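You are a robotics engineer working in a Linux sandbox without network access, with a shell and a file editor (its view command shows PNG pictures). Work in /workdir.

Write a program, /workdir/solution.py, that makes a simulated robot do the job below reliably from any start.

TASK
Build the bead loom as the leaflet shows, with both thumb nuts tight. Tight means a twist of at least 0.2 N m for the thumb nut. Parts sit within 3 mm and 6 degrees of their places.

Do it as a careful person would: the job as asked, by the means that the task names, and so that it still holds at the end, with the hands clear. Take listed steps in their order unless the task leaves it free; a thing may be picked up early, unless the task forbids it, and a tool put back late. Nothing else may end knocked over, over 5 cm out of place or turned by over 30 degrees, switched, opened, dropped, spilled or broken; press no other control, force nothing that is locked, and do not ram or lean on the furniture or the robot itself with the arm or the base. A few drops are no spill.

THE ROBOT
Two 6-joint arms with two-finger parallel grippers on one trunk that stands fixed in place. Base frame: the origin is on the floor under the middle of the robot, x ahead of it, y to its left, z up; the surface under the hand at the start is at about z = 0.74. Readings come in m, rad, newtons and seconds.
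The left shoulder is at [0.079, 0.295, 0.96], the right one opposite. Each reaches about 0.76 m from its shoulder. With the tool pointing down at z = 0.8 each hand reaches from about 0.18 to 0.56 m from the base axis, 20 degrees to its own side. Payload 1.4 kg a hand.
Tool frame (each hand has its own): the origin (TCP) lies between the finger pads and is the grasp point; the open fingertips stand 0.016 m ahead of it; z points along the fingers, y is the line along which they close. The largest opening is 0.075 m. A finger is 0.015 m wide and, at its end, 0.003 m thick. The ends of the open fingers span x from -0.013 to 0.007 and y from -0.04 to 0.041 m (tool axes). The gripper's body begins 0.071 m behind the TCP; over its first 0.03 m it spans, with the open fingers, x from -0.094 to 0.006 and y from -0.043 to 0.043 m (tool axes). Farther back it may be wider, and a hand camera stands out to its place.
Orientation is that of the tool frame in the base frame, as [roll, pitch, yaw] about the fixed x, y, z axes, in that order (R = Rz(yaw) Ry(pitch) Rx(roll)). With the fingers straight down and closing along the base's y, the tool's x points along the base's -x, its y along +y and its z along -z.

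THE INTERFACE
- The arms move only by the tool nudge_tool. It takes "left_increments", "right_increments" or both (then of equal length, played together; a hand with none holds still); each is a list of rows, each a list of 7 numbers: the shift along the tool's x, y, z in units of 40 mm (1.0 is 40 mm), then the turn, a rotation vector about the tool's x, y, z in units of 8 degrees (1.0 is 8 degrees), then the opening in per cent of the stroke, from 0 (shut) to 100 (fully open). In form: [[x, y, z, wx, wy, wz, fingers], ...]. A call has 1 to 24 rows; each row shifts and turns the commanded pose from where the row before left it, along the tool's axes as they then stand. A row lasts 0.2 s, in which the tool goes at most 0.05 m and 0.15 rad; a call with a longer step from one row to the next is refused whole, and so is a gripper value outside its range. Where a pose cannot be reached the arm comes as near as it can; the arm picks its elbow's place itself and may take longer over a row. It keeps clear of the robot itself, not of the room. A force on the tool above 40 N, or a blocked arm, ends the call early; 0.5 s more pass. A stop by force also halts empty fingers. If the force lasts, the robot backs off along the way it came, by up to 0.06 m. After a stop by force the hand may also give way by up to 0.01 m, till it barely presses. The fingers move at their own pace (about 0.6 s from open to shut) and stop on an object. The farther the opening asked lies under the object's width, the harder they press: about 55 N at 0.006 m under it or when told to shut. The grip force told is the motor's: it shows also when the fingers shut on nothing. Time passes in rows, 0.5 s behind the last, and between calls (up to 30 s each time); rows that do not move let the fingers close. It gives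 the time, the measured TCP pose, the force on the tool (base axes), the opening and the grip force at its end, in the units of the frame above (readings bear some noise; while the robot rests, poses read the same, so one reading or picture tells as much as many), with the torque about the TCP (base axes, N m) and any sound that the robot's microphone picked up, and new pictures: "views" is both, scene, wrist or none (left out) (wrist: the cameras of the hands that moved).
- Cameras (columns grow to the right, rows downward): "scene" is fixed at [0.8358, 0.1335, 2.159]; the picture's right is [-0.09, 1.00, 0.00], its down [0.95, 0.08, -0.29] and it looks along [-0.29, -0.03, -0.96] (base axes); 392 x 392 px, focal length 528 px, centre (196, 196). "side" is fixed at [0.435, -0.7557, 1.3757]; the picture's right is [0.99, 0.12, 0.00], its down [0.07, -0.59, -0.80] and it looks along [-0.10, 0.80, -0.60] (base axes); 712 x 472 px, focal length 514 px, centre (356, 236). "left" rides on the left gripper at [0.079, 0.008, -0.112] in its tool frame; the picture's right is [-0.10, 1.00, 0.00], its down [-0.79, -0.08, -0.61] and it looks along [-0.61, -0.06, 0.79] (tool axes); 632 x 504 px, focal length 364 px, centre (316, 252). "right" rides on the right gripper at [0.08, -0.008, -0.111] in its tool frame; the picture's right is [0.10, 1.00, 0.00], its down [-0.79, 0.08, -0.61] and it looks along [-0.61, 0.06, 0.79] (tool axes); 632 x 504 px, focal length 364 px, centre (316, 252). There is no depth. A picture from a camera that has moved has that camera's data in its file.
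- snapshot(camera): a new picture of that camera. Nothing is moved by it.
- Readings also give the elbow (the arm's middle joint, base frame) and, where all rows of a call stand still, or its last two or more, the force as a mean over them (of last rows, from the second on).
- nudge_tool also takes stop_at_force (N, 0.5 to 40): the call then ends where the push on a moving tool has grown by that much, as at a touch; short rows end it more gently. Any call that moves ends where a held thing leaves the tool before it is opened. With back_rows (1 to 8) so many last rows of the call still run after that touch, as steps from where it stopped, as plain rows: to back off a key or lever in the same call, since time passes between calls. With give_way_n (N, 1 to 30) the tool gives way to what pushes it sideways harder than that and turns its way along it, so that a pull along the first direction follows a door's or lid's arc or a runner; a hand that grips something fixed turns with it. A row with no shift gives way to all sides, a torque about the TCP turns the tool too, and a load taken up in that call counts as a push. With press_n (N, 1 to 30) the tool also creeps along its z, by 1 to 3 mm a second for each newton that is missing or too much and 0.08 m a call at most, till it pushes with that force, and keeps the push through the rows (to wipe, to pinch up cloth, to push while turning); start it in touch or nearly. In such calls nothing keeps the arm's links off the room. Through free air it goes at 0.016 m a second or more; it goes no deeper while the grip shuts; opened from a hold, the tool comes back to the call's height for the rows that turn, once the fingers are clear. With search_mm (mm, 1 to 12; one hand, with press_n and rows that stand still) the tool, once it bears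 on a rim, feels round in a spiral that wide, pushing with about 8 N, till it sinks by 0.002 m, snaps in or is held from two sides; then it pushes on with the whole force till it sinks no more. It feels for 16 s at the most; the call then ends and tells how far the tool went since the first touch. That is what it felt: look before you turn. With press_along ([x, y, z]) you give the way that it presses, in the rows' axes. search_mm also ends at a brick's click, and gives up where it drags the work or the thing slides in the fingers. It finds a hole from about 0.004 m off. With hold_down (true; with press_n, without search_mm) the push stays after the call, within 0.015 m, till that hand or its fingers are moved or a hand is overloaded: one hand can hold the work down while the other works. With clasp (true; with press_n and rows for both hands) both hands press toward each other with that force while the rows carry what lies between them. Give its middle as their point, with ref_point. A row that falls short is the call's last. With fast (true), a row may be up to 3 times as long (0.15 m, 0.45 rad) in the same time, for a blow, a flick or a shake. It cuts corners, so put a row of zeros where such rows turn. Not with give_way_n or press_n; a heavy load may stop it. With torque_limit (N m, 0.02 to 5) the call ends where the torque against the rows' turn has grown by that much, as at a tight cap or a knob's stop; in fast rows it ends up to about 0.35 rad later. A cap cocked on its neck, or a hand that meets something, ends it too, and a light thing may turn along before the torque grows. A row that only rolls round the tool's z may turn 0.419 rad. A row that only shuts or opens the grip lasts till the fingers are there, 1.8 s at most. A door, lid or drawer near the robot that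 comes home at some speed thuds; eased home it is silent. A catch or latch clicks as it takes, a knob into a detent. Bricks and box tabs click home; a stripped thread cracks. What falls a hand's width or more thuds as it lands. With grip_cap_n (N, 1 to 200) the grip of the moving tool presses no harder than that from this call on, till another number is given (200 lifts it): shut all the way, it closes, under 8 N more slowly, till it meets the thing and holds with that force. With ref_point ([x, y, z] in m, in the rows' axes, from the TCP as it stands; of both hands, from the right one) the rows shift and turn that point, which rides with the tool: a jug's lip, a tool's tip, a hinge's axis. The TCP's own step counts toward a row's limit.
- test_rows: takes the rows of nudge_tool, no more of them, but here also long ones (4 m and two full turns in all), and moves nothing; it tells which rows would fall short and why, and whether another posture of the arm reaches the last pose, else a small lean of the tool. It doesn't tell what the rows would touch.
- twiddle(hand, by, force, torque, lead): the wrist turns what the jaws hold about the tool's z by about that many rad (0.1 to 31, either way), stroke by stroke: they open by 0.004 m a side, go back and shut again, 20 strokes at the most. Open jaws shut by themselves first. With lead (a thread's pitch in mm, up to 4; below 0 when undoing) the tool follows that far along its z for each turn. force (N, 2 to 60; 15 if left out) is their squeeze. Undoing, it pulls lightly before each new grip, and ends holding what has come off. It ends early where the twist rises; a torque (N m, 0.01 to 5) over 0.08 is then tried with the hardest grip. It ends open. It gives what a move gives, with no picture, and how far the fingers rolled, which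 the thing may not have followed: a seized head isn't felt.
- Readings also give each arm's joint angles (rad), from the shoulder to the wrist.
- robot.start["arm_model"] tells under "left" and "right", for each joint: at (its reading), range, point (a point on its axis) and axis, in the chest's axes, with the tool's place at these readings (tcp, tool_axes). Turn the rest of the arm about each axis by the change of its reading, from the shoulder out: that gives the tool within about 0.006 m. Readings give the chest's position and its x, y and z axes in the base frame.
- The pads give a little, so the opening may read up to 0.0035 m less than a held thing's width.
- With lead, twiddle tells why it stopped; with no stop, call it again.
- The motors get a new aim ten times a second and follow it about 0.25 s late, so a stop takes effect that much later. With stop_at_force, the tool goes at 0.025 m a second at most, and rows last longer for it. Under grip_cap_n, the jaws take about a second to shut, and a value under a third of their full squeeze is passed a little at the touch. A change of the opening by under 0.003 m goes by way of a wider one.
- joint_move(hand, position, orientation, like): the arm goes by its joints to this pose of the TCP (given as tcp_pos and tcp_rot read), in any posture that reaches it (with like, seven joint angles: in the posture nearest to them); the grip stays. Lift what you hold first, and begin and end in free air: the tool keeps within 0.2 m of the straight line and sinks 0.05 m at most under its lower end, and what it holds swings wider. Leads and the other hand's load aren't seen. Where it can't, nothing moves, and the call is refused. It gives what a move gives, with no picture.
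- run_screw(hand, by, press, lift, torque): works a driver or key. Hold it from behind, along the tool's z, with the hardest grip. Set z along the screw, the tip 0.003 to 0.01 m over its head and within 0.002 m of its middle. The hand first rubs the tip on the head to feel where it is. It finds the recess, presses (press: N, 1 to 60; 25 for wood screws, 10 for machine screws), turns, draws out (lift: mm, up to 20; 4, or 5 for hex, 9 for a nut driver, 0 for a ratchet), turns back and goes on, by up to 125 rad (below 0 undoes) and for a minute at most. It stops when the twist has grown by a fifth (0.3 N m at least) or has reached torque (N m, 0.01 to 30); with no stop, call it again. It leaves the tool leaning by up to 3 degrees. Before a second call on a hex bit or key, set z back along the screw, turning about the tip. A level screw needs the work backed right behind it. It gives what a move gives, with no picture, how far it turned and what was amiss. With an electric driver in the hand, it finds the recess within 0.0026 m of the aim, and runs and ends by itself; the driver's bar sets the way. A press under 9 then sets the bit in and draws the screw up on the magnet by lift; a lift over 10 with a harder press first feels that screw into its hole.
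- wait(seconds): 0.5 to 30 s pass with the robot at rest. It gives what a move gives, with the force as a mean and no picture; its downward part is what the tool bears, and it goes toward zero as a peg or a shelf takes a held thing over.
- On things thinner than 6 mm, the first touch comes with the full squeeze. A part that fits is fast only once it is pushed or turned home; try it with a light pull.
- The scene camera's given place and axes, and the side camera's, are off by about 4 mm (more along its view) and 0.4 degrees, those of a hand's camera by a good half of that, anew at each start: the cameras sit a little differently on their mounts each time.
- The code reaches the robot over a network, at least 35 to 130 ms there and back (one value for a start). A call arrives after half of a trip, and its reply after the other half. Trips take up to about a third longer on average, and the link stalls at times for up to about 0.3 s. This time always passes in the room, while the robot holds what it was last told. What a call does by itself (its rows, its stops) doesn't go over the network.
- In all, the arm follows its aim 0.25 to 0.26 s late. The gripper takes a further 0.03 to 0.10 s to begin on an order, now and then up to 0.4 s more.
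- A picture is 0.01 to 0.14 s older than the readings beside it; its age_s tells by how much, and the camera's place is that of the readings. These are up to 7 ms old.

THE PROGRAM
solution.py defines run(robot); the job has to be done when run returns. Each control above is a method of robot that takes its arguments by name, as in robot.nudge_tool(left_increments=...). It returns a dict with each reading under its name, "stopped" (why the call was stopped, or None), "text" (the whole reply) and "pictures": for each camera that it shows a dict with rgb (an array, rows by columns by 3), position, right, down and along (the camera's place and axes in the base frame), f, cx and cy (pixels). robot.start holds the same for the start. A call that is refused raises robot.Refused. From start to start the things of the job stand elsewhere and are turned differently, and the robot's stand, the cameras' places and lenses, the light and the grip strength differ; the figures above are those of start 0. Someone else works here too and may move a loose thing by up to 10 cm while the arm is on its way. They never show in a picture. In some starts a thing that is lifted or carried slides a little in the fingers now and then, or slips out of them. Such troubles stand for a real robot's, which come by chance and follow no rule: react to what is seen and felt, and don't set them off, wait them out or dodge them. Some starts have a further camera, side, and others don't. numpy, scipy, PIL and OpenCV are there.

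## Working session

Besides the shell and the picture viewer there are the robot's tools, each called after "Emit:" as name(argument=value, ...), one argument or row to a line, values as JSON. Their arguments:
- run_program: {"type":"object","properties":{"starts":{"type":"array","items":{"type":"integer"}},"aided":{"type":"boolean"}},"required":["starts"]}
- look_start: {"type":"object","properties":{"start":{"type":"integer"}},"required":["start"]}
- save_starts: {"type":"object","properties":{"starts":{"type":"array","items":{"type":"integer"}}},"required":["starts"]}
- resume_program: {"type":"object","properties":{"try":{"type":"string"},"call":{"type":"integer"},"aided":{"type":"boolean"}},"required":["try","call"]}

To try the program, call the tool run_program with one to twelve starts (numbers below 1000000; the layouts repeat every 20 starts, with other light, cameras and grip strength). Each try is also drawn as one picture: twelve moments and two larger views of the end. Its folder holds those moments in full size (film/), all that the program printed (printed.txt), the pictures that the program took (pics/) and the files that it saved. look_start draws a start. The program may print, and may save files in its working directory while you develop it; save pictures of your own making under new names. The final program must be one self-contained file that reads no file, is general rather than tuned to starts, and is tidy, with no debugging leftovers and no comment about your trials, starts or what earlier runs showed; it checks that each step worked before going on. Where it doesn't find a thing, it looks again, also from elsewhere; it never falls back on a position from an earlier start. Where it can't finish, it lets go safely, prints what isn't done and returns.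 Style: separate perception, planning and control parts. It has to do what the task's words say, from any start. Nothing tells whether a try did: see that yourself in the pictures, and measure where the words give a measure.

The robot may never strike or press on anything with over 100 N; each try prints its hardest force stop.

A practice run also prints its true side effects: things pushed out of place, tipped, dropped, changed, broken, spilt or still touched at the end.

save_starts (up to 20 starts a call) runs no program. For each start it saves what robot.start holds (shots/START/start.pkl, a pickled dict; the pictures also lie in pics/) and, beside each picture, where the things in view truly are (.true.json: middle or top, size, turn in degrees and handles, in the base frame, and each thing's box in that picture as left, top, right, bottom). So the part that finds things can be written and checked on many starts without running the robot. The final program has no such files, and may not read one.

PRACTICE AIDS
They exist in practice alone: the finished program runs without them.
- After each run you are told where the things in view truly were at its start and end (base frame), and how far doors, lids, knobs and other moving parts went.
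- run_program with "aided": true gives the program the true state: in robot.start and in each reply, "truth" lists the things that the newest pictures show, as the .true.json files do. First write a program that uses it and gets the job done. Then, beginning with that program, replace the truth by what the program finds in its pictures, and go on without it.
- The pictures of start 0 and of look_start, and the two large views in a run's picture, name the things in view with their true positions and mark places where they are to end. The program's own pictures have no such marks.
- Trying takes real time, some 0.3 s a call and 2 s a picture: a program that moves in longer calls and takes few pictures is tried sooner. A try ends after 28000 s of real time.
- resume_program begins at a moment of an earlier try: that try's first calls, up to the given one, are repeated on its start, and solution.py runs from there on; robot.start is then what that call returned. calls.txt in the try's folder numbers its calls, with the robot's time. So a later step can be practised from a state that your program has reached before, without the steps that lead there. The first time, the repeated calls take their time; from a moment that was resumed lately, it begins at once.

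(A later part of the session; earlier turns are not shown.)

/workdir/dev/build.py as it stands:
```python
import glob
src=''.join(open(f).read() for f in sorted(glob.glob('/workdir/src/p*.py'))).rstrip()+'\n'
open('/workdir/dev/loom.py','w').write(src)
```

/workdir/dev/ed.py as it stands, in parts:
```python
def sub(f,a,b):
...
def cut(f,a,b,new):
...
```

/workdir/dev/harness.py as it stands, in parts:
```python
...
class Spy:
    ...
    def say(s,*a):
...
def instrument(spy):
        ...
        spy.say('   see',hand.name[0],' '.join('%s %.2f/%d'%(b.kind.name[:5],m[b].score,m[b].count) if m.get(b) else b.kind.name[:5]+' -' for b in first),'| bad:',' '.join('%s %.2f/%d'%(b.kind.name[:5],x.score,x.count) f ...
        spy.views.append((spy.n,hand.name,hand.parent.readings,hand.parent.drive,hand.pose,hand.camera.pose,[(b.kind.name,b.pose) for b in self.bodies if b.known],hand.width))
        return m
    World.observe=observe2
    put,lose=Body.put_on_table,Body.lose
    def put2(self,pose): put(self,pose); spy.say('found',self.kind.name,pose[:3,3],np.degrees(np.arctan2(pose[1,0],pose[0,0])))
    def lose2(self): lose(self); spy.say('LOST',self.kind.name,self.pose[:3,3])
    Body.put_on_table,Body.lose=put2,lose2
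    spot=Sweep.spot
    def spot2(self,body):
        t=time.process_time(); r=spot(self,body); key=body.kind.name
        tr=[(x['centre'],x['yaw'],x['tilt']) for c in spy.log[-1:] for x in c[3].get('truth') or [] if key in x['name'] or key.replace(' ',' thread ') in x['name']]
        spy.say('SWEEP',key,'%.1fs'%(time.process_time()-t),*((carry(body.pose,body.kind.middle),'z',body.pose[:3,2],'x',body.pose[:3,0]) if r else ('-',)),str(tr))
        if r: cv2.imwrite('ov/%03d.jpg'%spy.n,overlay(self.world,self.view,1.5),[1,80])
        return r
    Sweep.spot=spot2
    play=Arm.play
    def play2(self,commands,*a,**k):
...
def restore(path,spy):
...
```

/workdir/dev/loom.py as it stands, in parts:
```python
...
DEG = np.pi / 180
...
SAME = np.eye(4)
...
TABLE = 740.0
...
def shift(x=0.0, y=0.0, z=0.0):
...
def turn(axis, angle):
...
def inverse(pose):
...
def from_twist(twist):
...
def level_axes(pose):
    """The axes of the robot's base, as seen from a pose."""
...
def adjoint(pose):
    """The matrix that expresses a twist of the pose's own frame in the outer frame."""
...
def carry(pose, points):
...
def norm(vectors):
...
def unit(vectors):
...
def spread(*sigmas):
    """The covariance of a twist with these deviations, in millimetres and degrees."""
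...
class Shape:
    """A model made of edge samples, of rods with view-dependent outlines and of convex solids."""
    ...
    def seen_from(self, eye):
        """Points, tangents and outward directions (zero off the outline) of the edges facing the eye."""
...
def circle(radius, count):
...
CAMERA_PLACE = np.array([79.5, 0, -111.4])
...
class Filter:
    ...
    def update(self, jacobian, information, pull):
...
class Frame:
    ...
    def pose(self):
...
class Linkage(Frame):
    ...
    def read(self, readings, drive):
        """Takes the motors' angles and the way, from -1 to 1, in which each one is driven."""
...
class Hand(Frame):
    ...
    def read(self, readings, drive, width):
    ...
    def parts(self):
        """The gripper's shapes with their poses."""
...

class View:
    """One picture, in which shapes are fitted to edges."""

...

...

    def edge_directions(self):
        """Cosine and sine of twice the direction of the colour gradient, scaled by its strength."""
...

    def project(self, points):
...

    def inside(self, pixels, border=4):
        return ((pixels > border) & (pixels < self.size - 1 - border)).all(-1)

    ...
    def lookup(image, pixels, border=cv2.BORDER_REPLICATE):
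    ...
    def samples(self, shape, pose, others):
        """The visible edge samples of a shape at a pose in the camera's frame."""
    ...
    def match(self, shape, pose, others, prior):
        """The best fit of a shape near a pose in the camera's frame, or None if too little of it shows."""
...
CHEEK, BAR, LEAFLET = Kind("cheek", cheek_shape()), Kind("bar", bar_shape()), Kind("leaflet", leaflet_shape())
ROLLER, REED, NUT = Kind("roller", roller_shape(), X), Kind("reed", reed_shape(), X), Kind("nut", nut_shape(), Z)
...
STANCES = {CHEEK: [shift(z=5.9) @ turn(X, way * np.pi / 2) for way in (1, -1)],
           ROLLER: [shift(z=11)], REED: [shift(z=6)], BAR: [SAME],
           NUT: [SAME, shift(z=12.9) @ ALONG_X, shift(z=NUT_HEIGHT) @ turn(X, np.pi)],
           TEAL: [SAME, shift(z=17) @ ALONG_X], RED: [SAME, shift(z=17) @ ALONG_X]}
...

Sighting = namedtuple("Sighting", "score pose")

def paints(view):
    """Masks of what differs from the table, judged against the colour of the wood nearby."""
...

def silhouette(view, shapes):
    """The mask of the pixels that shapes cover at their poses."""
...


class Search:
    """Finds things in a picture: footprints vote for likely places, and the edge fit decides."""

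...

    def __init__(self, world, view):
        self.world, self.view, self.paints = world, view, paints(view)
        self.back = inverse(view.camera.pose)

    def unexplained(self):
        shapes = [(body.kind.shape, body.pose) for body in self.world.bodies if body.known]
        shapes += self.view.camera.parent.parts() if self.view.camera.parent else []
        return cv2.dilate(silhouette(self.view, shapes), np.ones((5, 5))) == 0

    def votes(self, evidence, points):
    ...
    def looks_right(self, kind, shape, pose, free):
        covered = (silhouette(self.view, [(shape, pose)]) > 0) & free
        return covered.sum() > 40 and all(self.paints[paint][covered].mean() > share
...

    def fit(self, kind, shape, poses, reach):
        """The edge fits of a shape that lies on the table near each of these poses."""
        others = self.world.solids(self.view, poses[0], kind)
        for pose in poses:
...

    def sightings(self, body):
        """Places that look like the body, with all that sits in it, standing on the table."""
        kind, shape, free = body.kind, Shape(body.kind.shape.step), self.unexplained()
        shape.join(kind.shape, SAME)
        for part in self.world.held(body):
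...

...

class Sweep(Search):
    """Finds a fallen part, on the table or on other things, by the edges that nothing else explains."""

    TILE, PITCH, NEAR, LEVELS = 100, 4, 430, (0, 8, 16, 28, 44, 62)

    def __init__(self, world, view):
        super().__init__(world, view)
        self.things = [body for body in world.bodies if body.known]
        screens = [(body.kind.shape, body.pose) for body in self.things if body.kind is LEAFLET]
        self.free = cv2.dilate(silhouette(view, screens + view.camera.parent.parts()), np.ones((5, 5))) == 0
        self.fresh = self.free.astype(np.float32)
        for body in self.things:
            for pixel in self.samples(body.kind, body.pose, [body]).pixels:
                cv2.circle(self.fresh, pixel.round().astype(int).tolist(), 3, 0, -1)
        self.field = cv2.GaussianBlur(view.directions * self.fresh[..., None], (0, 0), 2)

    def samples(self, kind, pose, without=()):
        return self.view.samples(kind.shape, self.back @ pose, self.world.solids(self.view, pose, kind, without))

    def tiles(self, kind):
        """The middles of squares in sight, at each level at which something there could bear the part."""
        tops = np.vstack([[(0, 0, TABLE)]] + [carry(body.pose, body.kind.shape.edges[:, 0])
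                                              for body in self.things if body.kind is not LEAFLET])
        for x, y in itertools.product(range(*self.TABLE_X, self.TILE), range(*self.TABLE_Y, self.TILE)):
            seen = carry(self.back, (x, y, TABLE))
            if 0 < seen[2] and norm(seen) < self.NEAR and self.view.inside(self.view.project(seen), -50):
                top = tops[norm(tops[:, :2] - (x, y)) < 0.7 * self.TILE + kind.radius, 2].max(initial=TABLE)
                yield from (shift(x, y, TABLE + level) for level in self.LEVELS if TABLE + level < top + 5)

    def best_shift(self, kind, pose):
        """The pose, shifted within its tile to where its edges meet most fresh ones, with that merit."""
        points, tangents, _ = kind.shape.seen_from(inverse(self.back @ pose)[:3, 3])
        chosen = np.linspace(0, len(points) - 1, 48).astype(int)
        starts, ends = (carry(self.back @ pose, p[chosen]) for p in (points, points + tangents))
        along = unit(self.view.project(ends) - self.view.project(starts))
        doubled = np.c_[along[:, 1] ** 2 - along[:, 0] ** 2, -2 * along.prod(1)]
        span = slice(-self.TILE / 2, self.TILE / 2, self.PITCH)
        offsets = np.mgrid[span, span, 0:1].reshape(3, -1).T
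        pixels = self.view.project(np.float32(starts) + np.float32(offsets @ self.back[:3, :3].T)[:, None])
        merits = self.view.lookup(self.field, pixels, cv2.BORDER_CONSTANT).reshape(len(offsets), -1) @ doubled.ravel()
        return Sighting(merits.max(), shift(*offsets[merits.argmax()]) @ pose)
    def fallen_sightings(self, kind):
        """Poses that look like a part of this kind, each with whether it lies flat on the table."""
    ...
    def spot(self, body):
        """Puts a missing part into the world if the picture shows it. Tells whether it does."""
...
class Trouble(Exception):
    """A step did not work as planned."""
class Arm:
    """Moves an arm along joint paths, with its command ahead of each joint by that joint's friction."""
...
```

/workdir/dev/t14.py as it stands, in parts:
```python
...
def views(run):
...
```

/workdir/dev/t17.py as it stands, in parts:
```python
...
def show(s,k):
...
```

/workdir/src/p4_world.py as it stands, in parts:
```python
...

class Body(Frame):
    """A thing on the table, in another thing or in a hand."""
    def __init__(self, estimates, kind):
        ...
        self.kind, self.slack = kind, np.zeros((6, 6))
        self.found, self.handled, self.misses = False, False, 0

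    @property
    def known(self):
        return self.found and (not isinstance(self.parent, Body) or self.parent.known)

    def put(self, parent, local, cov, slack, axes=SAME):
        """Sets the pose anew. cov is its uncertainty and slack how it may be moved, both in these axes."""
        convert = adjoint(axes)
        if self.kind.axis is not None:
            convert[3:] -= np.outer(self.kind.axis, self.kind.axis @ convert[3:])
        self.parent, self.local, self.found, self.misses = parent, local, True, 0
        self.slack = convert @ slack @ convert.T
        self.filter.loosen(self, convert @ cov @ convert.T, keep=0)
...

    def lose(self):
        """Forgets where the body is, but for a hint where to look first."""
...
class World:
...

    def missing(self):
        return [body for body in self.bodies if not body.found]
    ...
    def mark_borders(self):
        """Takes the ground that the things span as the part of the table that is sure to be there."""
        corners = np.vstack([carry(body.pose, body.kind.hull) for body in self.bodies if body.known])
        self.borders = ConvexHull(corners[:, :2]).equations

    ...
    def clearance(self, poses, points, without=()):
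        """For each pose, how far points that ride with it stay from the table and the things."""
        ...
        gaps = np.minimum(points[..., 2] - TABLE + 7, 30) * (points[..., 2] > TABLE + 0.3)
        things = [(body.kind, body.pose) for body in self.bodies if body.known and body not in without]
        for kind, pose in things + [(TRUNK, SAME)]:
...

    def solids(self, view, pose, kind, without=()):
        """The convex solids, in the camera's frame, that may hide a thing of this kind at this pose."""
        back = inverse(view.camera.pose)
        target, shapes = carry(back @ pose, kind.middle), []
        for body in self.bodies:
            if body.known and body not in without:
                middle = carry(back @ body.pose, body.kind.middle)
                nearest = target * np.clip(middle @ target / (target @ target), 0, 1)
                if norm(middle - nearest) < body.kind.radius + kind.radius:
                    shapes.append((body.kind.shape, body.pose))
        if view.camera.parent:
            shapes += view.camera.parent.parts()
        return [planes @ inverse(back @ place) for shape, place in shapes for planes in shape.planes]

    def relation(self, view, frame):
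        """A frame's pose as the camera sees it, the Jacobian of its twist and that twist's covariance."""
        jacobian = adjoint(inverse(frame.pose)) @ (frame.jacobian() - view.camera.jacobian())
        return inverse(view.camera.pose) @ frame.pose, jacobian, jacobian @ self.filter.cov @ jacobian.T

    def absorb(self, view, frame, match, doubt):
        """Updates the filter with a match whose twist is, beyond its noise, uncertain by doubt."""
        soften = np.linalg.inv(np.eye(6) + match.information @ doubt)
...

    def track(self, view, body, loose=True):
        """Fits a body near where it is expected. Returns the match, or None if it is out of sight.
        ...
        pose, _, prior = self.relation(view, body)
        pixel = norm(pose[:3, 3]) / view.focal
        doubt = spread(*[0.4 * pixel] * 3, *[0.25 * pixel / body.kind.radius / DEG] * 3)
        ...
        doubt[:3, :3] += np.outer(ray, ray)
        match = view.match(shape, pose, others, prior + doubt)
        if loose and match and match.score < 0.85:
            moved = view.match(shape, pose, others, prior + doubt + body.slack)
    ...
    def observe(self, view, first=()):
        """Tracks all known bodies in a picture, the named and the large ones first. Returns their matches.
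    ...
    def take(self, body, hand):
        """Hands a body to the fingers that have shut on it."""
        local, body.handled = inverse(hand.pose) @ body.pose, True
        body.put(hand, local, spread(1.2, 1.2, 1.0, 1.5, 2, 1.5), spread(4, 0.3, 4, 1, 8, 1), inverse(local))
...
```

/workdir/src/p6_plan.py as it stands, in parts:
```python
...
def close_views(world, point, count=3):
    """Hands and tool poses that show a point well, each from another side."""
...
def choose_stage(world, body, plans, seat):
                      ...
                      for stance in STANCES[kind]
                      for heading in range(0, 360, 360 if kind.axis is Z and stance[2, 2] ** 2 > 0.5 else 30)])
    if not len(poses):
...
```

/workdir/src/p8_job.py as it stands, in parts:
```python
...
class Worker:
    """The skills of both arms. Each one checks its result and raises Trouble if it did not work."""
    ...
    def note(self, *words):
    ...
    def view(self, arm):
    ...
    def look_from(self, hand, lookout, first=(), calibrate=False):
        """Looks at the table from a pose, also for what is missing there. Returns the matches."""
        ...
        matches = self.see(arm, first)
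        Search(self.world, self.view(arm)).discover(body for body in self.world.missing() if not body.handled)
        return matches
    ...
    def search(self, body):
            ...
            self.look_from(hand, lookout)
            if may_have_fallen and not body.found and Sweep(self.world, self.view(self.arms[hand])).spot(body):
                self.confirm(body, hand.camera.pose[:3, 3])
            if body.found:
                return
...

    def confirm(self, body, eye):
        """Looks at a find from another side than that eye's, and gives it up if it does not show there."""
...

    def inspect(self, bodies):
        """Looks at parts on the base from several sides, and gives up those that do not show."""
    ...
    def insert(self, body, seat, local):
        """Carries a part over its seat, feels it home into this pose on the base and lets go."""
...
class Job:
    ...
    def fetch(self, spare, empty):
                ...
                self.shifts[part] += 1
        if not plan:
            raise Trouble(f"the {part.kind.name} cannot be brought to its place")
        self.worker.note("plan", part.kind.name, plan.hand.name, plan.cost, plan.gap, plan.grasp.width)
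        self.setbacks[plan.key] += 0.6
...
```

View /workdir/view/m.png

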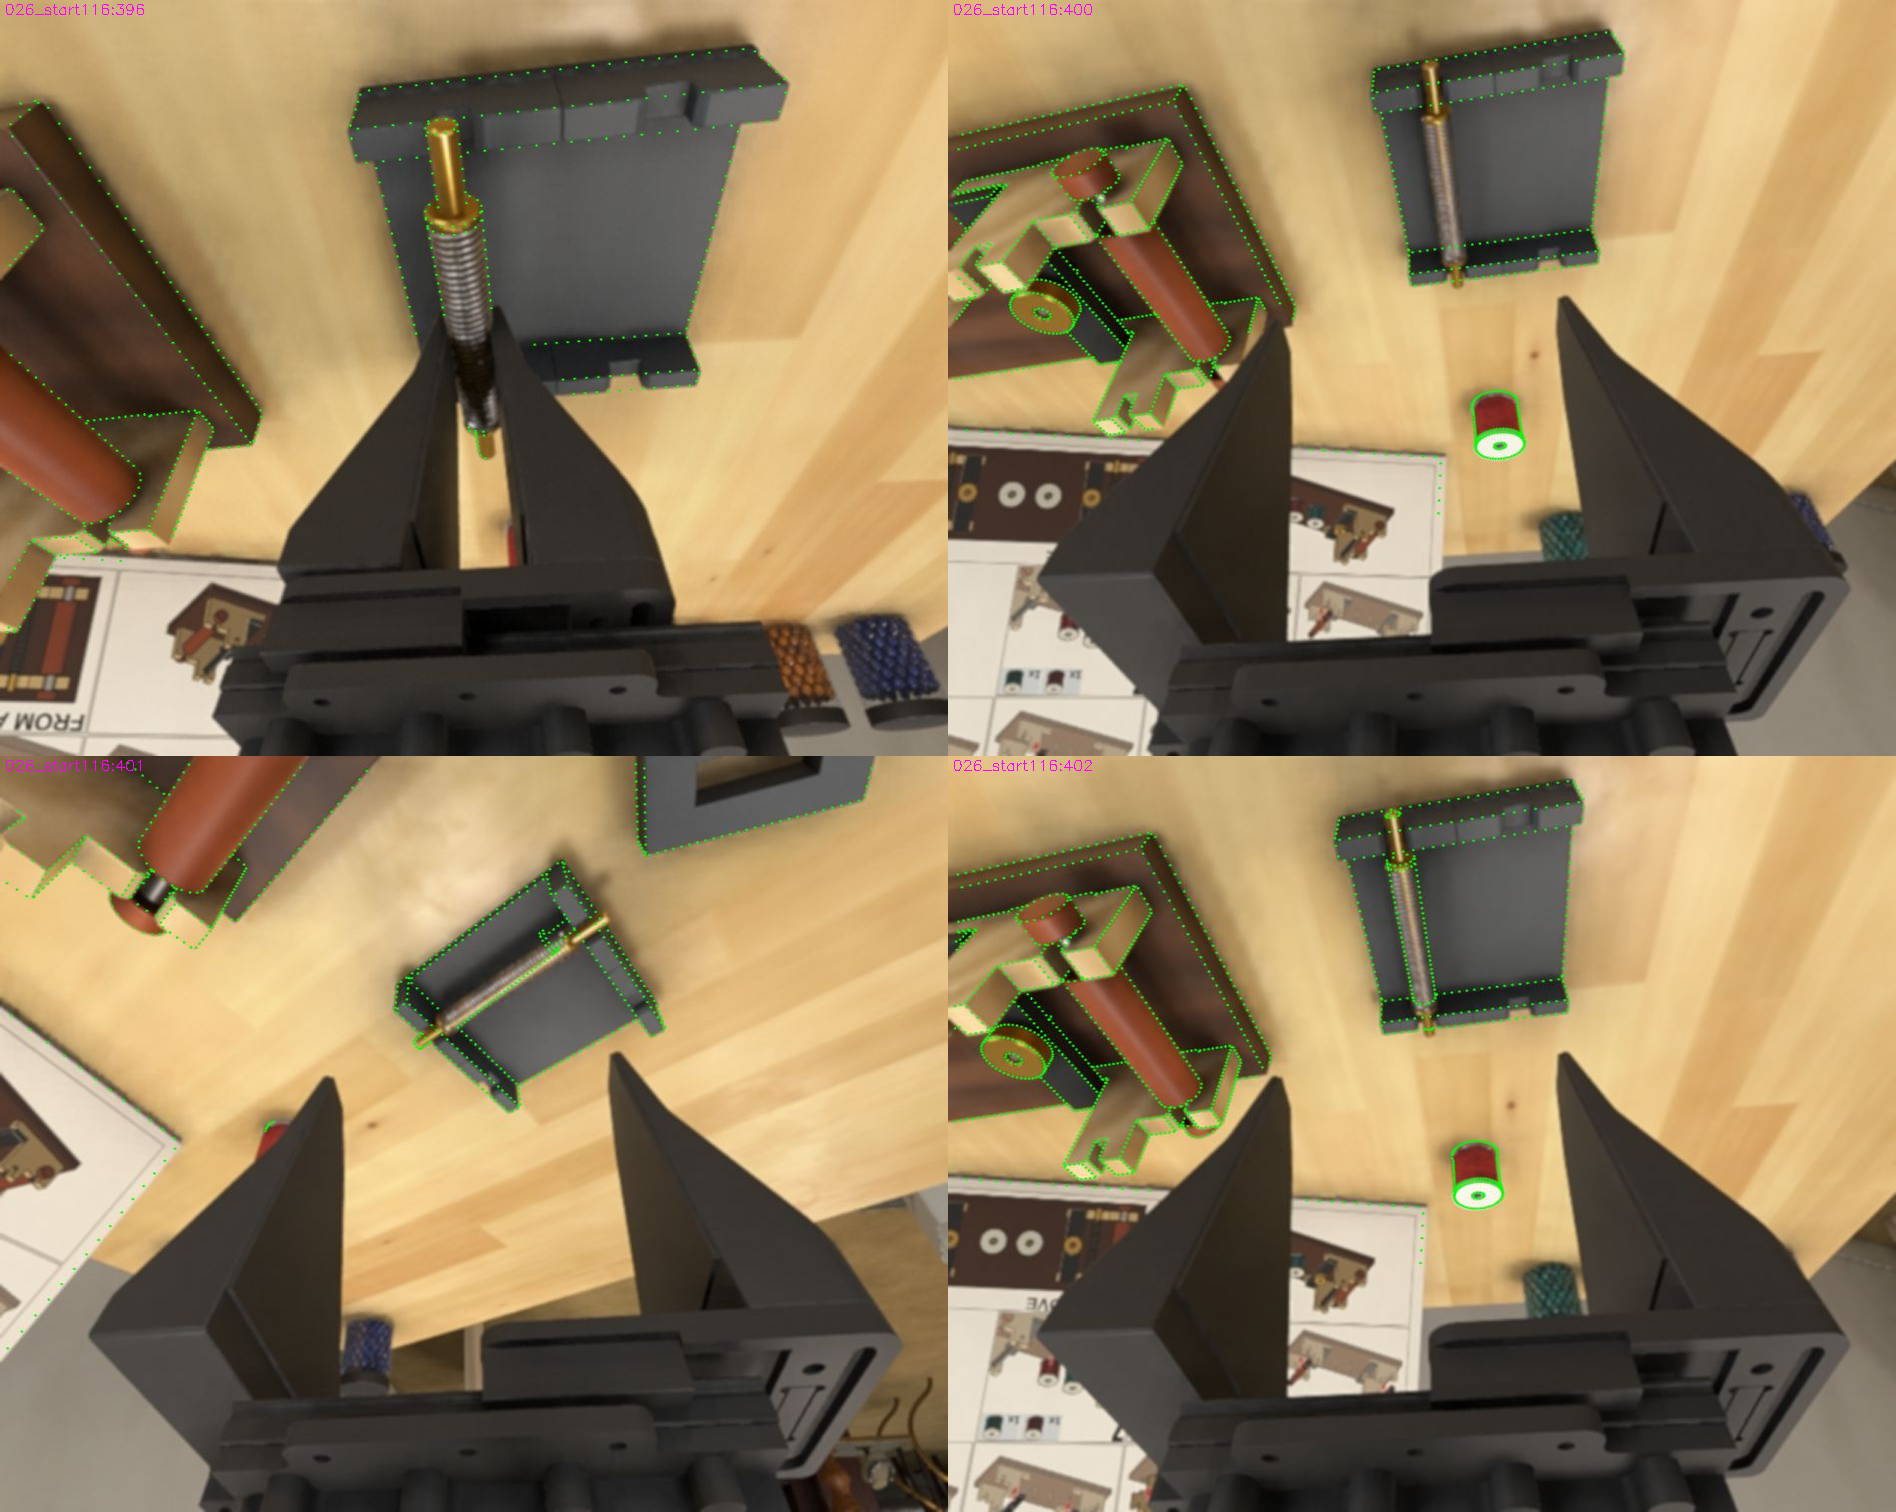

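```bash
cd /workdir/dev; cat off.py; cat > t47.py <<'E'
from t14 import *
run='026_start116'
job=restore(f'/workdir/runs/{run}/ck_399.pkl',None); w=job.world
reed=[b for b in w.bodies if b.kind is REED and not b.found][0]
rest=min((b for b in w.bodies if b.kind is REST),key=lambda b:norm(b.pose[:3,3]-reed.pose[:3,3]))
home=rest.pose@CONTENTS[REST][1][1]
print(home[:3,3])
for (n,h,q,d,H,C,bs,wd),p in views(run):
    if n in(400,401,402):
        hand=w.hands[h]; hand.read(q,d,wd); v=View(p,hand.camera); w.observe(v)
        s=Sweep(w,v); home=rest.pose@CONTENTS[REST][1][1]
        m=v.match(REED.shape,s.back@home,w.solids(v,home,REED),spread(3,3,3,1,3,3))
        px=s.samples(REED,home).pixels
        cov=(silhouette(v,[(REED.shape,home)])>0)&s.free
        print(n,'home',m.score,m.count,m.twist,'fresh',v.lookup(s.fresh,px[None]).mean(),'odd',s.paints['odd'][cov].mean())
        for sg,flat in sorted(s.fallen_sightings(REED),key=lambda i:-i[0].score): print('   ',round(sg.score,2),sg.pose[:3,3],sg.pose[:3,0],flat, w.clearance(sg.pose[None],np.vstack([REED.hull,REED.shape.rods[:,:3]]))[0])
E
python t47.py
```

```text
exec(open('/workdir/dev/build.py').read())
from harness import *
from vz import L, crop, mont
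def rd(r,h): return pose_of(Rotation.from_euler('xyz',r[h+'_tcp_rot']).as_matrix(),np.array(r[h+'_tcp_pos'])*1000)
[487.  345.7 760.4]
400 home 0.5980339488900257 123 [-0.6  0.6  0.7 -0.   0.   0. ] fresh 0.83326393 odd 0.9048566878980892
    0.61 [494.1 346.3 746.1] [1.  0.1 0. ] True -3.027857468266461
    0.6 [489.6 346.3 754.6] [-1.  -0.1 -0. ] False -2.7579654956994233
    0.59 [490.6 346.3 752.5] [1.  0.1 0.1] False -3.5029391839035497
    0.59 [490.7 346.3 752.5] [1.  0.1 0.1] False -3.3918129317996204
    0.57 [486.1 346.3 761.4] [ 1.   0.1 -0. ] False -1.5290990012107848
    0.57 [487.4 346.3 759.2] [1.  0.1 0. ] False -2.9789938500942306
    0.56 [486.4 346.2 760.8] [-1.  -0.1  0. ] False -2.1265292547661154
    0.48 [492.4 344.9 745.8] [ 1.  0. -0.] True -2.873365821066116
    0.47 [492.3 344.9 746.1] [ 1.  0. -0.] True -2.7324738573081646
    0.46 [492.2 344.9 745.7] [-1. -0.  0.] True -2.6991620116542805
    0.42 [439.6 377.6 745.7] [-0.  1. -0.] True -2.89704481726001
    0.39 [496.6 254.9 746. ] [ 1.   0.1 -0. ] True 0.0
401 home 0.6665555637591899 119 [ 0.8 -0.6 -1.5 -0.  -0.  -0. ] fresh 0.87505746 odd 0.8372692142550451
    0.68 [489.1 351.5 746.1] [1.  0.1 0. ] True -2.7736639014510303
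    0.68 [489.3 351.8 745.7] [ 1.   0.1 -0. ] True -2.569586083566847
    0.6 [488.9 350.5 745.7] [-1.  0.  0.] True -3.0404425131060435
    0.53 [467.3 349.2 746. ] [1.  0.1 0. ] True -2.6418529253180196
    0.52 [509.3 351.  746. ] [-1.  0. -0.] True -2.371030223320872
    0.5 [467.4 349.4 745.7] [-1.  -0.1 -0. ] True -2.8190511826021094
    0.48 [473.9 340.4 750.1] [-1.  -0.1  0.1] False -3.045607519579505
    0.45 [472.8 336.3 757.3] [ 1.   0.1 -0.1] False -1.9214143815726743
    0.42 [467.4 338.  754. ] [1.  0.  0.1] False -2.378500570540737
    0.41 [469.2 335.2 759.1] [-1.  -0.1  0.2] False 1.218216548671375
402 home 0.596545245588341 122 [ 0.1  0.9 -0.9  0.   0.   0. ] fresh 0.8448218 odd 0.9071194762684124
    0.57 [491.7 345.9 749.6] [1.  0.1 0.1] False -3.06734732128065
    0.55 [487.  346.6 759.5] [ 1.   0.1 -0. ] False -2.468698207213734
    0.54 [491.  346.  751.2] [-1.  -0.1 -0.1] False -3.540413602537626
    0.54 [491.5 345.9 750.2] [1.  0.1 0.1] False -3.2328242222323667
    0.52 [492.6 345.7 746.1] [1.  0.1 0. ] True -3.030697295895166
    0.52 [492.7 345.8 746.6] [-1.  -0.1 -0. ] True -3.171360132768953
    0.52 [499.8 342.7 745.8] [ 1.   0.1 -0. ] True -2.5974633002646783
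    0.51 [486.4 346.6 760.7] [ 1.   0.1 -0. ] False -2.319595377661745
    0.42 [491.9 255.1 746.1] [ 1.   0.1 -0. ] True 0.0
    0.38 [502.8 255.9 746.2] [-1.  -0.1  0. ] True 0.0
    0.38 [489.5 263.9 764.5] [ 1.  -0.  -0.2] False 9.160756983400319
    0.34 [439.8 378.1 745.8] [-0.  1. -0.] True -3.0375211458813993
```

```bash
cd /workdir; grep -c SWEEP runs/*/log.txt | grep -v ':0'; grep -h -E 'INJECT|SWEEP' runs/02[2-6]*/log.txt | cut -c1-210 | head -70; cat dev/ed.py
```

```text
runs/023_start23/log.txt:2
runs/023_start25/log.txt:18
runs/026_start116/log.txt:2
runs/026_start117/log.txt:1
[32 93s] INJECT cheek [567.9 145.7 840. ]
[149 355s] INJECT bar [ 437.  -310.3  880.9]
[264 656s] INJECT nut [522.8 -56.9 873.9]
[55 138s] SWEEP cheek 11.7s [ 505.2 -212.1  763.9] z [ 0.6 -0.8  0.2] x [ 0.8  0.6 -0.2] [([0.432, 0.337, 0.785], -10.0, 0), ([0.424, 0.289, 0.785], -10.0, 0), ([0.56, 0.157, 0.787], 90.0, 0), ([0.495, -0.214, 
[123 286s] SWEEP cheek 10.1s [ 485.8 -327.8  747.3] z [ 1. -0.  0.] x [ 0.  1. -0.] [([0.56, -0.075, 0.787], -90.0, 0), ([0.47, 0.158, 0.787], 90.0, 0), ([0.56, 0.157, 0.787], 90.0, 0), ([0.475, -0.33, 0.746], 
[33 85s] INJECT cheek [ 379.1 -101.9  833.1]
[37 99s] SWEEP cheek 10.2s [271.2 -67.3 746.9] z [-0.5  0.8  0. ] x [ 0.8  0.5 -0. ] [([0.393, 0.358, 0.785], -23.0, 0), ([0.374, 0.314, 0.785], -23.0, 0), ([0.273, -0.069, 0.746], 31.0, 90), ([0.326, -0.196, 0
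[223 574s] SWEEP cheek 10.3s - [([0.393, 0.358, 0.785], -23.0, 0), ([0.47, 0.131, 0.787], 95.0, 0), ([0.412, -0.43, 0.746], -180.0, 90), ([0.56, 0.14, 0.787], 95.0, 0)]
[227 597s] SWEEP cheek 10.0s - [([0.393, 0.358, 0.785], -23.0, 0), ([0.47, 0.131, 0.787], 95.0, 0), ([0.412, -0.43, 0.746], -180.0, 90), ([0.56, 0.14, 0.787], 95.0, 0), ([0.332, -0.17, 0.748], 6.0, 0)]
[231 621s] SWEEP cheek 7.6s - [([0.393, 0.358, 0.785], -23.0, 0), ([0.47, 0.131, 0.787], 95.0, 0), ([0.412, -0.43, 0.746], -180.0, 90), ([0.56, 0.14, 0.787], 95.0, 0)]
[232 633s] SWEEP cheek 6.1s - [([0.393, 0.358, 0.785], -23.0, 0), ([0.47, 0.131, 0.787], 95.0, 0), ([0.412, -0.43, 0.746], -180.0, 90), ([0.56, 0.14, 0.787], 95.0, 0), ([0.332, -0.17, 0.748], 6.0, 0)]
[233 640s] SWEEP cheek 4.5s - [([0.393, 0.358, 0.785], -23.0, 0), ([0.47, 0.131, 0.787], 95.0, 0), ([0.412, -0.43, 0.746], -180.0, 90), ([0.56, 0.14, 0.787], 95.0, 0)]
[234 647s] SWEEP cheek 8.4s - [([0.393, 0.358, 0.785], -23.0, 0), ([0.47, 0.131, 0.787], 95.0, 0), ([0.412, -0.43, 0.746], -180.0, 90), ([0.56, 0.14, 0.787], 95.0, 0), ([0.332, -0.17, 0.748], 6.0, 0)]
[236 659s] SWEEP cheek 2.4s - [([0.393, 0.358, 0.785], -23.0, 0), ([0.47, 0.131, 0.787], 95.0, 0), ([0.412, -0.43, 0.746], -180.0, 90), ([0.56, 0.14, 0.787], 95.0, 0), ([0.332, -0.17, 0.748], 6.0, 0)]
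[238 671s] SWEEP cheek 7.0s - [([0.393, 0.358, 0.785], -23.0, 0), ([0.47, 0.131, 0.787], 95.0, 0), ([0.412, -0.43, 0.746], -180.0, 90), ([0.56, 0.14, 0.787], 95.0, 0), ([0.332, -0.17, 0.748], 6.0, 0)]
[239 680s] SWEEP cheek 6.9s - [([0.393, 0.358, 0.785], -23.0, 0), ([0.47, 0.131, 0.787], 95.0, 0), ([0.412, -0.43, 0.746], -180.0, 90), ([0.56, 0.14, 0.787], 95.0, 0), ([0.392, 0.333, 0.748], -23.0, 0)]
[242 698s] SWEEP cheek 7.7s - [([0.393, 0.358, 0.785], -23.0, 0), ([0.47, 0.131, 0.787], 95.0, 0), ([0.412, -0.43, 0.746], -180.0, 90), ([0.56, 0.14, 0.787], 95.0, 0), ([0.332, -0.17, 0.748], 6.0, 0)]
[243 709s] SWEEP cheek 4.1s - [([0.393, 0.358, 0.785], -23.0, 0), ([0.47, 0.131, 0.787], 95.0, 0), ([0.412, -0.43, 0.746], -180.0, 90), ([0.56, 0.14, 0.787], 95.0, 0)]
[244 716s] SWEEP cheek 4.8s - [([0.393, 0.358, 0.785], -23.0, 0), ([0.47, 0.131, 0.787], 95.0, 0), ([0.412, -0.43, 0.746], -180.0, 90), ([0.56, 0.14, 0.787], 95.0, 0), ([0.332, -0.17, 0.748], 6.0, 0)]
[246 725s] SWEEP cheek 7.7s [ 411.6 -428.7  746. ] z [ 0. -1.  0.] x [-1. -0. -0.] [([0.393, 0.358, 0.785], -23.0, 0), ([0.47, 0.131, 0.787], 95.0, 0), ([0.412, -0.43, 0.746], -180.0, 90), ([0.56, 0.14, 0.787],
[254 754s] SWEEP cheek 7.2s [ 499.1 -435.8  746.3] z [-0. -1.  0.] x [-1.  0.  0.] [([0.393, 0.358, 0.785], -23.0, 0), ([0.47, 0.131, 0.787], 95.0, 0), ([0.5, -0.438, 0.746], 178.0, 90), ([0.56, 0.14, 0.787], 9
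[347 957s] INJECT bar [525.5 -72.1 877.8]
[350 969s] SWEEP bar 1.9s - [([0.519, 0.101, 0.775], 95.0, 0), ([0.509, -0.032, 0.763], 93.0, 180)]
[353 983s] SWEEP bar 1.9s [504.7 -29.5 764. ] z [0. 0. 1.] x [ 1.   0.1 -0. ] [([0.519, 0.101, 0.775], 95.0, 0), ([0.509, -0.032, 0.763], 93.0, 180)]
[476 1294s] INJECT nut [323.3 203.8 871.8]
[479 1307s] SWEEP nut 1.1s [319.8 204.7 756.6] z [ 0.3 -0.1 -0.9] x [0.9 0.  0.3] [([0.328, 0.201, 0.747], -144.0, 0), ([0.517, 0.102, 0.787], 63.0, 0)]
[400 976s] SWEEP reed 1.8s - [([0.484, 0.338, 0.76], -88.0, 9), ([0.549, -0.226, 0.76], -65.0, 24)]
[401 982s] SWEEP reed 1.5s [496.9 351.  745.7] z [0. 0. 1.] x [-1.  -0.1  0. ] [([0.484, 0.338, 0.76], -88.0, 9), ([0.549, -0.226, 0.76], -65.0, 24)]
[92 218s] SWEEP cheek 9.6s [ 390.  -259.8  772. ] z [ 0. -0.  1.] x [ 0.9  0.4 -0. ] [([0.42, 0.16, 0.787], 94.0, 0), ([0.51, 0.166, 0.787], 94.0, 0), ([0.524, -0.066, 0.787], -86.0, 0), ([0.379, -0.259, 0.785]
def sub(f,a,b):
    f='/workdir/src/'+f; import glob; f=glob.glob(f+'*')[0]
    s=open(f).read(); assert s.count(a)==1,(f,a,s.count(a)); open(f,'w').write(s.replace(a,b))
def cut(f,a,b,new):
    "replace from the start of a up to (not including) b"
    f='/workdir/src/'+f; import glob; f=glob.glob(f+'*')[0]
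    s=open(f).read(); assert s.count(a)==1,(f,a,s.count(a)); i=s.index(a); j=s.index(b,i+1) if b else len(s); open(f,'w').write(s[:i]+new+s[j:])
```

```bash
cd /workdir; cat > /tmp/e1.py <<'E'
import sys; sys.path.insert(0,'/workdir/dev')
from ed import *
sub('p3','''    def edge_directions(self):''','''    @property
    def back(self):
        """The transform from the robot's base into the camera's frame."""
        return inverse(self.camera.pose)

    @property
    def gripper(self):
        """The shapes that ride with the camera, with their poses."""
        return self.camera.parent.parts() if self.camera.parent else []

    def edge_directions(self):''')
cut('p4','    def solids(self, view, pose, kind, without=()):','    def relation(','''    def solids(self, view, pose, kind, without=()):
        """The convex solids, in the camera's frame, that may hide a thing of this kind at this pose."""
        back, shapes = view.back, list(view.gripper)
        target = carry(back @ pose, kind.middle)
        for body in self.bodies:
            if body.known and body not in without:
                middle = carry(back @ body.pose, body.kind.middle)
                nearest = target * np.clip(middle @ target / (target @ target), 0, 1)
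                if norm(middle - nearest) < body.kind.radius + kind.radius:
                    shapes.append((body.kind.shape, body.pose))
        return [planes @ inverse(back @ place) for shape, place in shapes for planes in shape.planes]

''')
sub('p4','return inverse(view.camera.pose) @ frame.pose, jacobian,','return view.back @ frame.pose, jacobian,')
sub('p4','self.found, self.handled, self.misses = False, False, 0','self.found, self.origin, self.misses = False, None, 0  # origin is the pose from which it was taken')
sub('p4','local, body.handled = inverse(hand.pose) @ body.pose, True','local, body.origin = inverse(hand.pose) @ body.pose, body.pose')
sub('p8','if not body.handled)','if body.origin is None)')
sub('p5','Sighting = namedtuple("Sighting", "score pose")','Sighting = namedtuple("Sighting", "score pose flat", defaults=[True])  # flat if it lies right on the table')
cut('p5','def silhouette(view, shapes):','class Search:','')
sub('p5','''        self.back = inverse(view.camera.pose)

    def unexplained(self):
        shapes = [(body.kind.shape, body.pose) for body in self.world.bodies if body.known]
        shapes += self.view.camera.parent.parts() if self.view.camera.parent else []
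        return cv2.dilate(silhouette(self.view, shapes), np.ones((5, 5))) == 0
''','''        self.back, self.gripper = view.back, view.gripper

    def silhouette(self, shapes):
        """The mask of the pixels that shapes cover at their poses."""
        mask = np.zeros(self.view.image.shape[:2], np.uint8)
        for shape, pose in shapes:
            for corners in (carry(self.back @ pose, corners) for corners in shape.corners):
                if (corners[:, 2] > 1).all():
                    outline = np.clip(self.view.project(corners), -5000, 5000).round().astype(np.int32)
                    cv2.fillConvexPoly(mask, cv2.convexHull(outline), 1)
        return mask

    def beside(self, bodies):
        """The mask of the pixels that show neither these bodies nor the gripper."""
        shapes = [(body.kind.shape, body.pose) for body in bodies] + self.gripper
        return cv2.dilate(self.silhouette(shapes), np.ones((5, 5))) == 0
''')
sub('p5','covered = (silhouette(self.view, [(shape, pose)]) > 0) & free','covered = (self.silhouette([(shape, pose)]) > 0) & free')
sub('p5','others = self.world.solids(self.view, poses[0], kind)','others = self.world.solids(self, poses[0], kind)')
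sub('p5','''        kind, shape, free = body.kind, Shape(body.kind.shape.step), self.unexplained()
''','''        kind, shape, free = body.kind, Shape(body.kind.shape.step), self.beside(self.world.things())
''')
sub('p4','''    def missing(self):''','''    def things(self):
        return [body for body in self.bodies if body.known]

    def missing(self):''')
sub('p4','for body in self.bodies if body.known])\n        self.borders','for body in self.things()])\n        self.borders')
sub('p4','things = [(body.kind, body.pose) for body in self.bodies if body.known and body not in without]','things = [(body.kind, body.pose) for body in self.things() if body not in without]')
sub('p4','''        for body in self.bodies:
            if body.known and body not in without:
                middle''','''        for body in self.things():
            if body not in without:
                middle''')
cut('p5','class Sweep(Search):',None,'''class Sweep(Search):
    """Looks for a fallen part, on the table or on other things, by the edges that nothing else explains."""

    TILE, PITCH, NEAR, LEVELS = 100, 4, 430, (0, 8, 16, 28, 44, 62)

    def __init__(self, world, view, kind):
        super().__init__(world, view)
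        self.kind, self.things = kind, world.things()
        self.free = self.beside(body for body in self.things if body.kind is LEAFLET)
        self.fresh = self.free.astype(np.float32)
        for body in self.things:
            for pixel in self.pixels(body.kind, body.pose, [body]):
                cv2.circle(self.fresh, pixel.round().astype(int).tolist(), 3, 0, -1)
        self.field = cv2.GaussianBlur(view.directions * self.fresh[..., None], (0, 0), 2)

    def pixels(self, kind, pose, without=()):
        """Where the edges of a thing at this pose show."""
        return self.view.samples(kind.shape, self.back @ pose, self.world.solids(self, pose, kind, without)).pixels

    def match(self, pose, prior):
        return self.view.match(self.kind.shape, self.back @ pose, self.world.solids(self, pose, self.kind), prior)

    def merit(self, pose):
        """How well the part shows at this pose, or None if that is out of sight."""
        match, pixels = self.match(pose, spread(1, 1, 1, 0.5, 0.5, 0.5)), self.pixels(self.kind, pose)
        if not match or len(pixels) <= 40:
            return None
        fresh = self.view.lookup(self.fresh, pixels[None]).mean()
        return match.score * min(1, fresh / 0.7) * self.looks_right(self.kind, self.kind.shape, pose, self.free)

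    def tiles(self, around):
        """The middles of squares in sight, at each level at which something there could bear the part."""
        tops = np.vstack([[(0, 0, TABLE)]] + [carry(body.pose, body.kind.shape.edges[:, 0])
                                              for body in self.things if body.kind is not LEAFLET])
        grid = itertools.product(range(*self.TABLE_X, self.TILE), range(*self.TABLE_Y, self.TILE))
        for x, y in grid if around is None else [around[:2]]:
            seen = carry(self.back, (x, y, TABLE))
            if 0 < seen[2] and norm(seen) < self.NEAR and self.view.inside(self.view.project(seen), -50):
                top = tops[norm(tops[:, :2] - (x, y)) < 0.7 * self.TILE + self.kind.radius, 2].max(initial=TABLE)
                yield from (shift(x, y, TABLE + level) for level in self.LEVELS if TABLE + level < top + 5)

    def best_shift(self, tile, lie):
        """The pose, shifted within its tile to where its edges meet most fresh ones, with that merit."""
        pose = tile @ lie
        points, tangents, _ = self.kind.shape.seen_from(inverse(self.back @ pose)[:3, 3])
        chosen = np.linspace(0, len(points) - 1, 48).astype(int)
        starts, ends = (carry(self.back @ pose, p[chosen]) for p in (points, points + tangents))
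        along = unit(self.view.project(ends) - self.view.project(starts))
        doubled = np.c_[along[:, 1] ** 2 - along[:, 0] ** 2, -2 * along.prod(1)]
        span = slice(-self.TILE / 2, self.TILE / 2, self.PITCH)
        offsets = np.mgrid[span, span, 0:1].reshape(3, -1).T
        pixels = self.view.project(np.float32(starts) + np.float32(offsets @ self.back[:3, :3].T)[:, None])
        merits = self.view.lookup(self.field, pixels, cv2.BORDER_CONSTANT).reshape(len(offsets), -1) @ doubled.ravel()
        return Sighting(merits.max(), shift(*offsets[merits.argmax()]) @ pose, tile[2, 3] == TABLE)

    def guesses(self, around=None):
        """Rough poses of the part in each of its stances, anywhere in sight or only around a point."""
        kind, tiles = self.kind, list(self.tiles(around))
        for stance in STANCES[kind] + [SAME] * (kind is CHEEK):
            spin = 1 if is_round(kind, stance) else 360 if kind in (CHEEK, NUT) else 180
            lies = [turn(Z, heading * DEG) @ stance @ shift(*-kind.middle * (stance[2] != 1)[:3] * 0) for heading in np.arange(0, spin, 450 / kind.radius)]
            found = best_first(self.best_shift(tile, lie) for tile in tiles for lie in lies)
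            for flat in (True, False):
                yield from [guess for guess in found if guess.flat == flat][:6]


def best_first(sightings):
    return sorted(sightings, key=lambda sighting: -sighting.score)


def weigh(sweeps, guess):
    """Fits a guessed pose to the pictures of several sweeps at once, and scores it by them all."""
    pose, level, kind = guess.pose, adjoint(level_axes(guess.pose)), sweeps[0].kind
    doubt = level @ (spread(4, 4, 0.5, 0.3, 0.3, 5) if guess.flat else spread(4, 4, 6, 12, 12, 5)) @ level.T
    for prior in (doubt, 0.3 * doubt):
        matches = [match for sweep in sweeps if (match := sweep.match(pose, prior))]
        if matches:
            information, pull = sum(match.information for match in matches), sum(match.pull for match in matches)
            pose = pose @ from_twist(prior @ np.linalg.solve(np.eye(6) + information @ prior, pull))
    merits = [merit for sweep in sweeps if (merit := sweep.merit(pose)) is not None]
    borne = sweeps[0].world.clearance(pose[None], np.vstack([kind.hull, kind.shape.rods[:, :3]]))[0] < 14
    return Sighting(borne * sum(merits) / max(len(merits), min(len(sweeps), 2)) - 0.04 * (not guess.flat), pose, guess.flat)


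''')
sub('p5',' @ shift(*-kind.middle * (stance[2] != 1)[:3] * 0)','')
sub('p4','''class Body(Frame):''','''def is_round(kind, stance):
    """Tells whether a part in this stance looks the same from all sides."""
    return kind.axis is Z and abs(stance[2, 2]) > 0.7


class Body(Frame):''')
sub('p6','range(0, 360, 360 if kind.axis is Z and stance[2, 2] ** 2 > 0.5 else 30)','range(0, 360, 360 if is_round(kind, stance) else 30)')
sub('p8','''            if may_have_fallen and not body.found and Sweep(self.world, self.view(self.arms[hand])).spot(body):
                self.confirm(body, hand.camera.pose[:3, 3])
''','''            if may_have_fallen and not body.found:
                self.sweep(body, hand)
''')
cut('p8','    def confirm(self, body, eye):','    def inspect(','''    def sweep(self, body, hand):
        """Looks for a fallen part in the hand's picture. A find has to suit pictures from other sides as well."""
        sweeps, eye = [Sweep(self.world, self.view(self.arms[hand]), body.kind)], hand.camera.pose[:3, 3]
        hints = [Sighting(0, pose, False) for pose in (body.pose, body.origin) if pose is not None]
        finds = best_first(weigh(sweeps, guess) for guess in [*hints, *sweeps[0].guesses()])[:6]
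        self.note("sweep", body.kind.name, finds[0].score, finds[0].pose[:3, 3])
        if finds[0].score < 0.52:
            return
        middle = carry(finds[0].pose, body.kind.middle)
        views = [(hand, lookout) for hand, lookout in close_views(self.world, middle)
                 if unit(carry(lookout, CAMERA_PLACE) - middle) @ unit(eye - middle) < np.cos(15 * DEG)]
        for hand, lookout in views[:2]:
            self.look_from(hand, lookout)
            if body.found:
                return
            sweeps.append(Sweep(self.world, self.view(self.arms[hand]), body.kind))
            finds += best_first(weigh(sweeps[-1:], guess) for guess in sweeps[-1].guesses(middle))[:4]
        find = best_first(weigh(sweeps, guess) for guess in hints + finds)[0]
        self.note("SWEEP", body.kind.name, find.score, carry(find.pose, body.kind.middle), find.pose[:3, 2], find.pose[:3, 0], find.flat, len(sweeps))
        if find.score > 0.5:
            body.put_at(find.pose, find.flat)

''')
sub('p4','''    def lose(self):''','''    def put_at(self, pose, flat):
        (self.put_on_table if flat else self.put_on_things)(pose)

    def lose(self):''')
sub('p8','''        if not plan:
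            raise Trouble(f"the {part.kind.name} cannot be brought to its place")''','''        if not plan:
            part.lose()
            raise Trouble(f"the {part.kind.name} cannot be brought to its place")''')
s=open('/workdir/dev/harness.py').read()
i=s.index('    spot=Sweep.spot'); j=s.index('    play=Arm.play')
s=s[:i]+'''    sweep=Worker.sweep
    def sweep2(self,body,hand):
        t=time.process_time(); sweep(self,body,hand); key=body.kind.name
        tr=[(x['centre'],x['yaw'],x['tilt']) for c in spy.log[-1:] for x in c[3].get('truth') or [] if (key in x['name'] or key.replace(' ',' thread ') in x['name']) and 'stand' not in x['name'] and 'rest' not in x['name'] and norm(np.array(x['centre'])*1000-body.pose[:3,3])<250]
        spy.say('   swept %.1fs'%(time.process_time()-t),body.found,str(tr))
    Worker.sweep=sweep2
'''+s[j:]
open('/workdir/dev/harness.py','w').write(s)
E
python /tmp/e1.py && cd dev && cat > t47.py <<'E'
from t14 import *
run=sys.argv[1]; ck=sys.argv[2]; calls=[int(x) for x in sys.argv[3].split(',')]
job=restore(f'/workdir/runs/{run}/ck_{ck}.pkl',None); w=job.world
body=[b for b in w.bodies if not b.found][0]
sweeps=[]; finds=[]; mid=None
for (n,h,q,d,H,C,bs,wd),p in views(run):
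    if n in calls:
        t=time.time(); hand=w.hands[h]; hand.read(q,d,wd); v=View(p,hand.camera); w.observe(v)
        sweeps.append(Sweep(w,v,body.kind)); f=best_first(weigh(sweeps[-1:],g) for g in sweeps[-1].guesses(mid))[:6 if mid is None else 4]
        if mid is None: mid=carry(f[0].pose,body.kind.middle)
        finds+=f; print(n,[(round(x.score,2),x.pose[:3,3],x.flat) for x in f[:3]],time.time()-t)
t=time.time()
for x in best_first(weigh(sweeps,g) for g in finds): print(round(x.score,2),carry(x.pose,body.kind.middle),x.pose[:3,2],x.pose[:3,0],x.flat)
print(time.time()-t)
E
python t47.py 026_start116 399 400,401
```

```text
400 [(np.float64(0.65), array([495.4, 344.7, 745.8]), np.True_), (np.float64(0.62), array([494.2, 346.3, 746.1]), np.True_), (np.float64(0.6), array([490.6, 346.3, 752.6]), np.False_)] 2.8422911167144775
401 [(np.float64(0.73), array([490.1, 351.9, 745.5]), np.True_), (np.float64(0.72), array([490.1, 351.5, 746. ]), np.True_), (np.float64(0.68), array([488.4, 346.1, 756.9]), np.False_)] 0.7475497722625732
0.64 [488.3 346.2 756.8] [-0. -0.  1.] [1.  0.1 0. ] False
0.64 [488.3 346.2 756.9] [-0. -0.  1.] [1.  0.1 0. ] False
0.63 [488.5 346.2 756.7] [-0. -0.  1.] [1.  0.1 0. ] False
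0.63 [488.5 346.2 756.7] [-0. -0.  1.] [-1.  -0.1 -0. ] False
0.62 [487.6 346.2 756.8] [0. 0. 1.] [ 1.   0.1 -0. ] True
0.62 [488.5 346.3 756.6] [-0. -0.  1.] [1.  0.1 0. ] False
0.62 [488.3 346.2 756.9] [-0.  0.  1.] [1.  0.1 0. ] False
0.61 [487.5 346.9 754.5] [0.1 0.  1. ] [ 1.   0.1 -0.1] True
0.58 [487.8 346.7 755.2] [0. 0. 1.] [ 1.   0.1 -0. ] True
0.58 [487.6 346.5 755.8] [0. 0. 1.] [ 1.   0.1 -0. ] True
0.6394178867340088
```

```bash
cd /workdir; cat > /tmp/e1.py <<'E'
import sys; sys.path.insert(0,'/workdir/dev')
from ed import *
sub('p3','''class View:''','''def soften(match, doubt):
    """The information and the pull of a match whose twist is, beyond its noise, uncertain by doubt."""
    share = np.linalg.inv(np.eye(6) + match.information @ doubt)
    return share @ match.information, share @ match.pull


class View:''')
sub('p3','''    def inside(self, pixels, border=4):''','''    def doubt(self, pose, radius):
        """The covariance of what a fit gets wrong in a thing of this size, however many edges it shows."""
        pixel = norm(pose[:3, 3]) / self.focal
        ray = np.r_[pose[:3, 3] @ pose[:3, :3] * 0.6 * pixel / radius, 0, 0, 0]
        return spread(*[0.4 * pixel] * 3, *[0.25 * pixel / radius / DEG] * 3) + np.outer(ray, ray)

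    def inside(self, pixels, border=4):''')
cut('p4','''        """Updates the filter with a match whose''','    def track(','''        self.filter.update(self.relation(view, frame)[1], *soften(match, doubt))

''')
cut('p4','        pixel = norm(pose[:3, 3]) / view.focal','        match = view.match(shape, pose, others, prior + doubt)\n','        doubt = view.doubt(pose, body.kind.radius)\n')
cut('p5','    def match(self, pose, prior):','    def merit(','''    def match(self, pose, prior):
        """The fit near a pose, weighed down by what one picture may get wrong, or None."""
        doubt, others = self.view.doubt(self.back @ pose, self.kind.radius), self.world.solids(self, pose, self.kind)
        match = self.view.match(self.kind.shape, self.back @ pose, others, prior + doubt)
        return match and Match(*match[:3], *soften(match, 2 * doubt))

''')
sub('p5','spread(4, 4, 0.5, 0.3, 0.3, 5) if guess.flat','spread(4, 4, 0.3, 0.1, 0.1, 5) if guess.flat')
sub('p5','self.match(pose, spread(1, 1, 1, 0.5, 0.5, 0.5))','self.match(pose, spread(*[0.3] * 6))')
E
python /tmp/e1.py && cd dev && python t47.py 026_start116 399 400,401; ls ../runs/023_start25/*.pkl ../runs/023_start23/*.pkl | xargs -n1 basename | tr '\n' ' '
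```

```text
400 [(np.float64(0.6), array([489.7, 346.3, 754.5]), np.False_), (np.float64(0.6), array([492. , 345.7, 746. ]), np.True_), (np.float64(0.6), array([490.4, 346.3, 753.1]), np.False_)] 2.892258405685425
401 [(np.float64(0.74), array([490. , 351.8, 746. ]), np.True_), (np.float64(0.73), array([490.2, 348.4, 753.1]), np.False_), (np.float64(0.71), array([489.3, 347.5, 754.6]), np.False_)] 0.7615594863891602
0.63 [488.8 346.4 756.2] [-0.  0.  1.] [1. 0. 0.] False
0.63 [489.2 346.4 756. ] [-0.  0.  1.] [-1.  -0.1 -0. ] False
0.62 [488.7 346.3 756.4] [-0. -0.  1.] [1. 0. 0.] False
0.62 [488.5 346.2 757.1] [-0. -0.  1.] [-1.  -0.1 -0. ] False
0.62 [488.6 346.3 756.7] [-0. -0.  1.] [1. 0. 0.] False
0.62 [488.8 346.3 756.8] [-0. -0.  1.] [-1.  -0.1 -0. ] False
0.61 [488.6 346.3 756.5] [-0.  0.  1.] [-1. -0. -0.] False
0.59 [490.3 348.4 746.7] [0. 0. 1.] [ 1.   0.1 -0. ] True
0.59 [490.3 348.1 746.9] [-0.  0.  1.] [1.  0.1 0. ] True
0.53 [492.1 348.6 747. ] [0. 0. 1.] [-1.  -0.1  0. ] True
0.6221742630004883
ck_020.pkl ck_040.pkl ck_052.pkl ck_074.pkl ck_092.pkl ck_109.pkl ck_122.pkl ck_129.pkl ck_132.pkl log.pkl ck_020.pkl ck_033.pkl ck_058.pkl ck_078.pkl ck_093.pkl ck_155.pkl ck_201.pkl ck_208.pkl ck_222.pkl ck_252.pkl ck_269.pkl ck_290.pkl ck_310.pkl ck_331.pkl ck_347.pkl ck_377.pkl ck_460.pkl ck_476.pkl ck_490.pkl ck_507.pkl ck_524.pkl ck_527.pkl ck_530.pkl log.pkl 
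```

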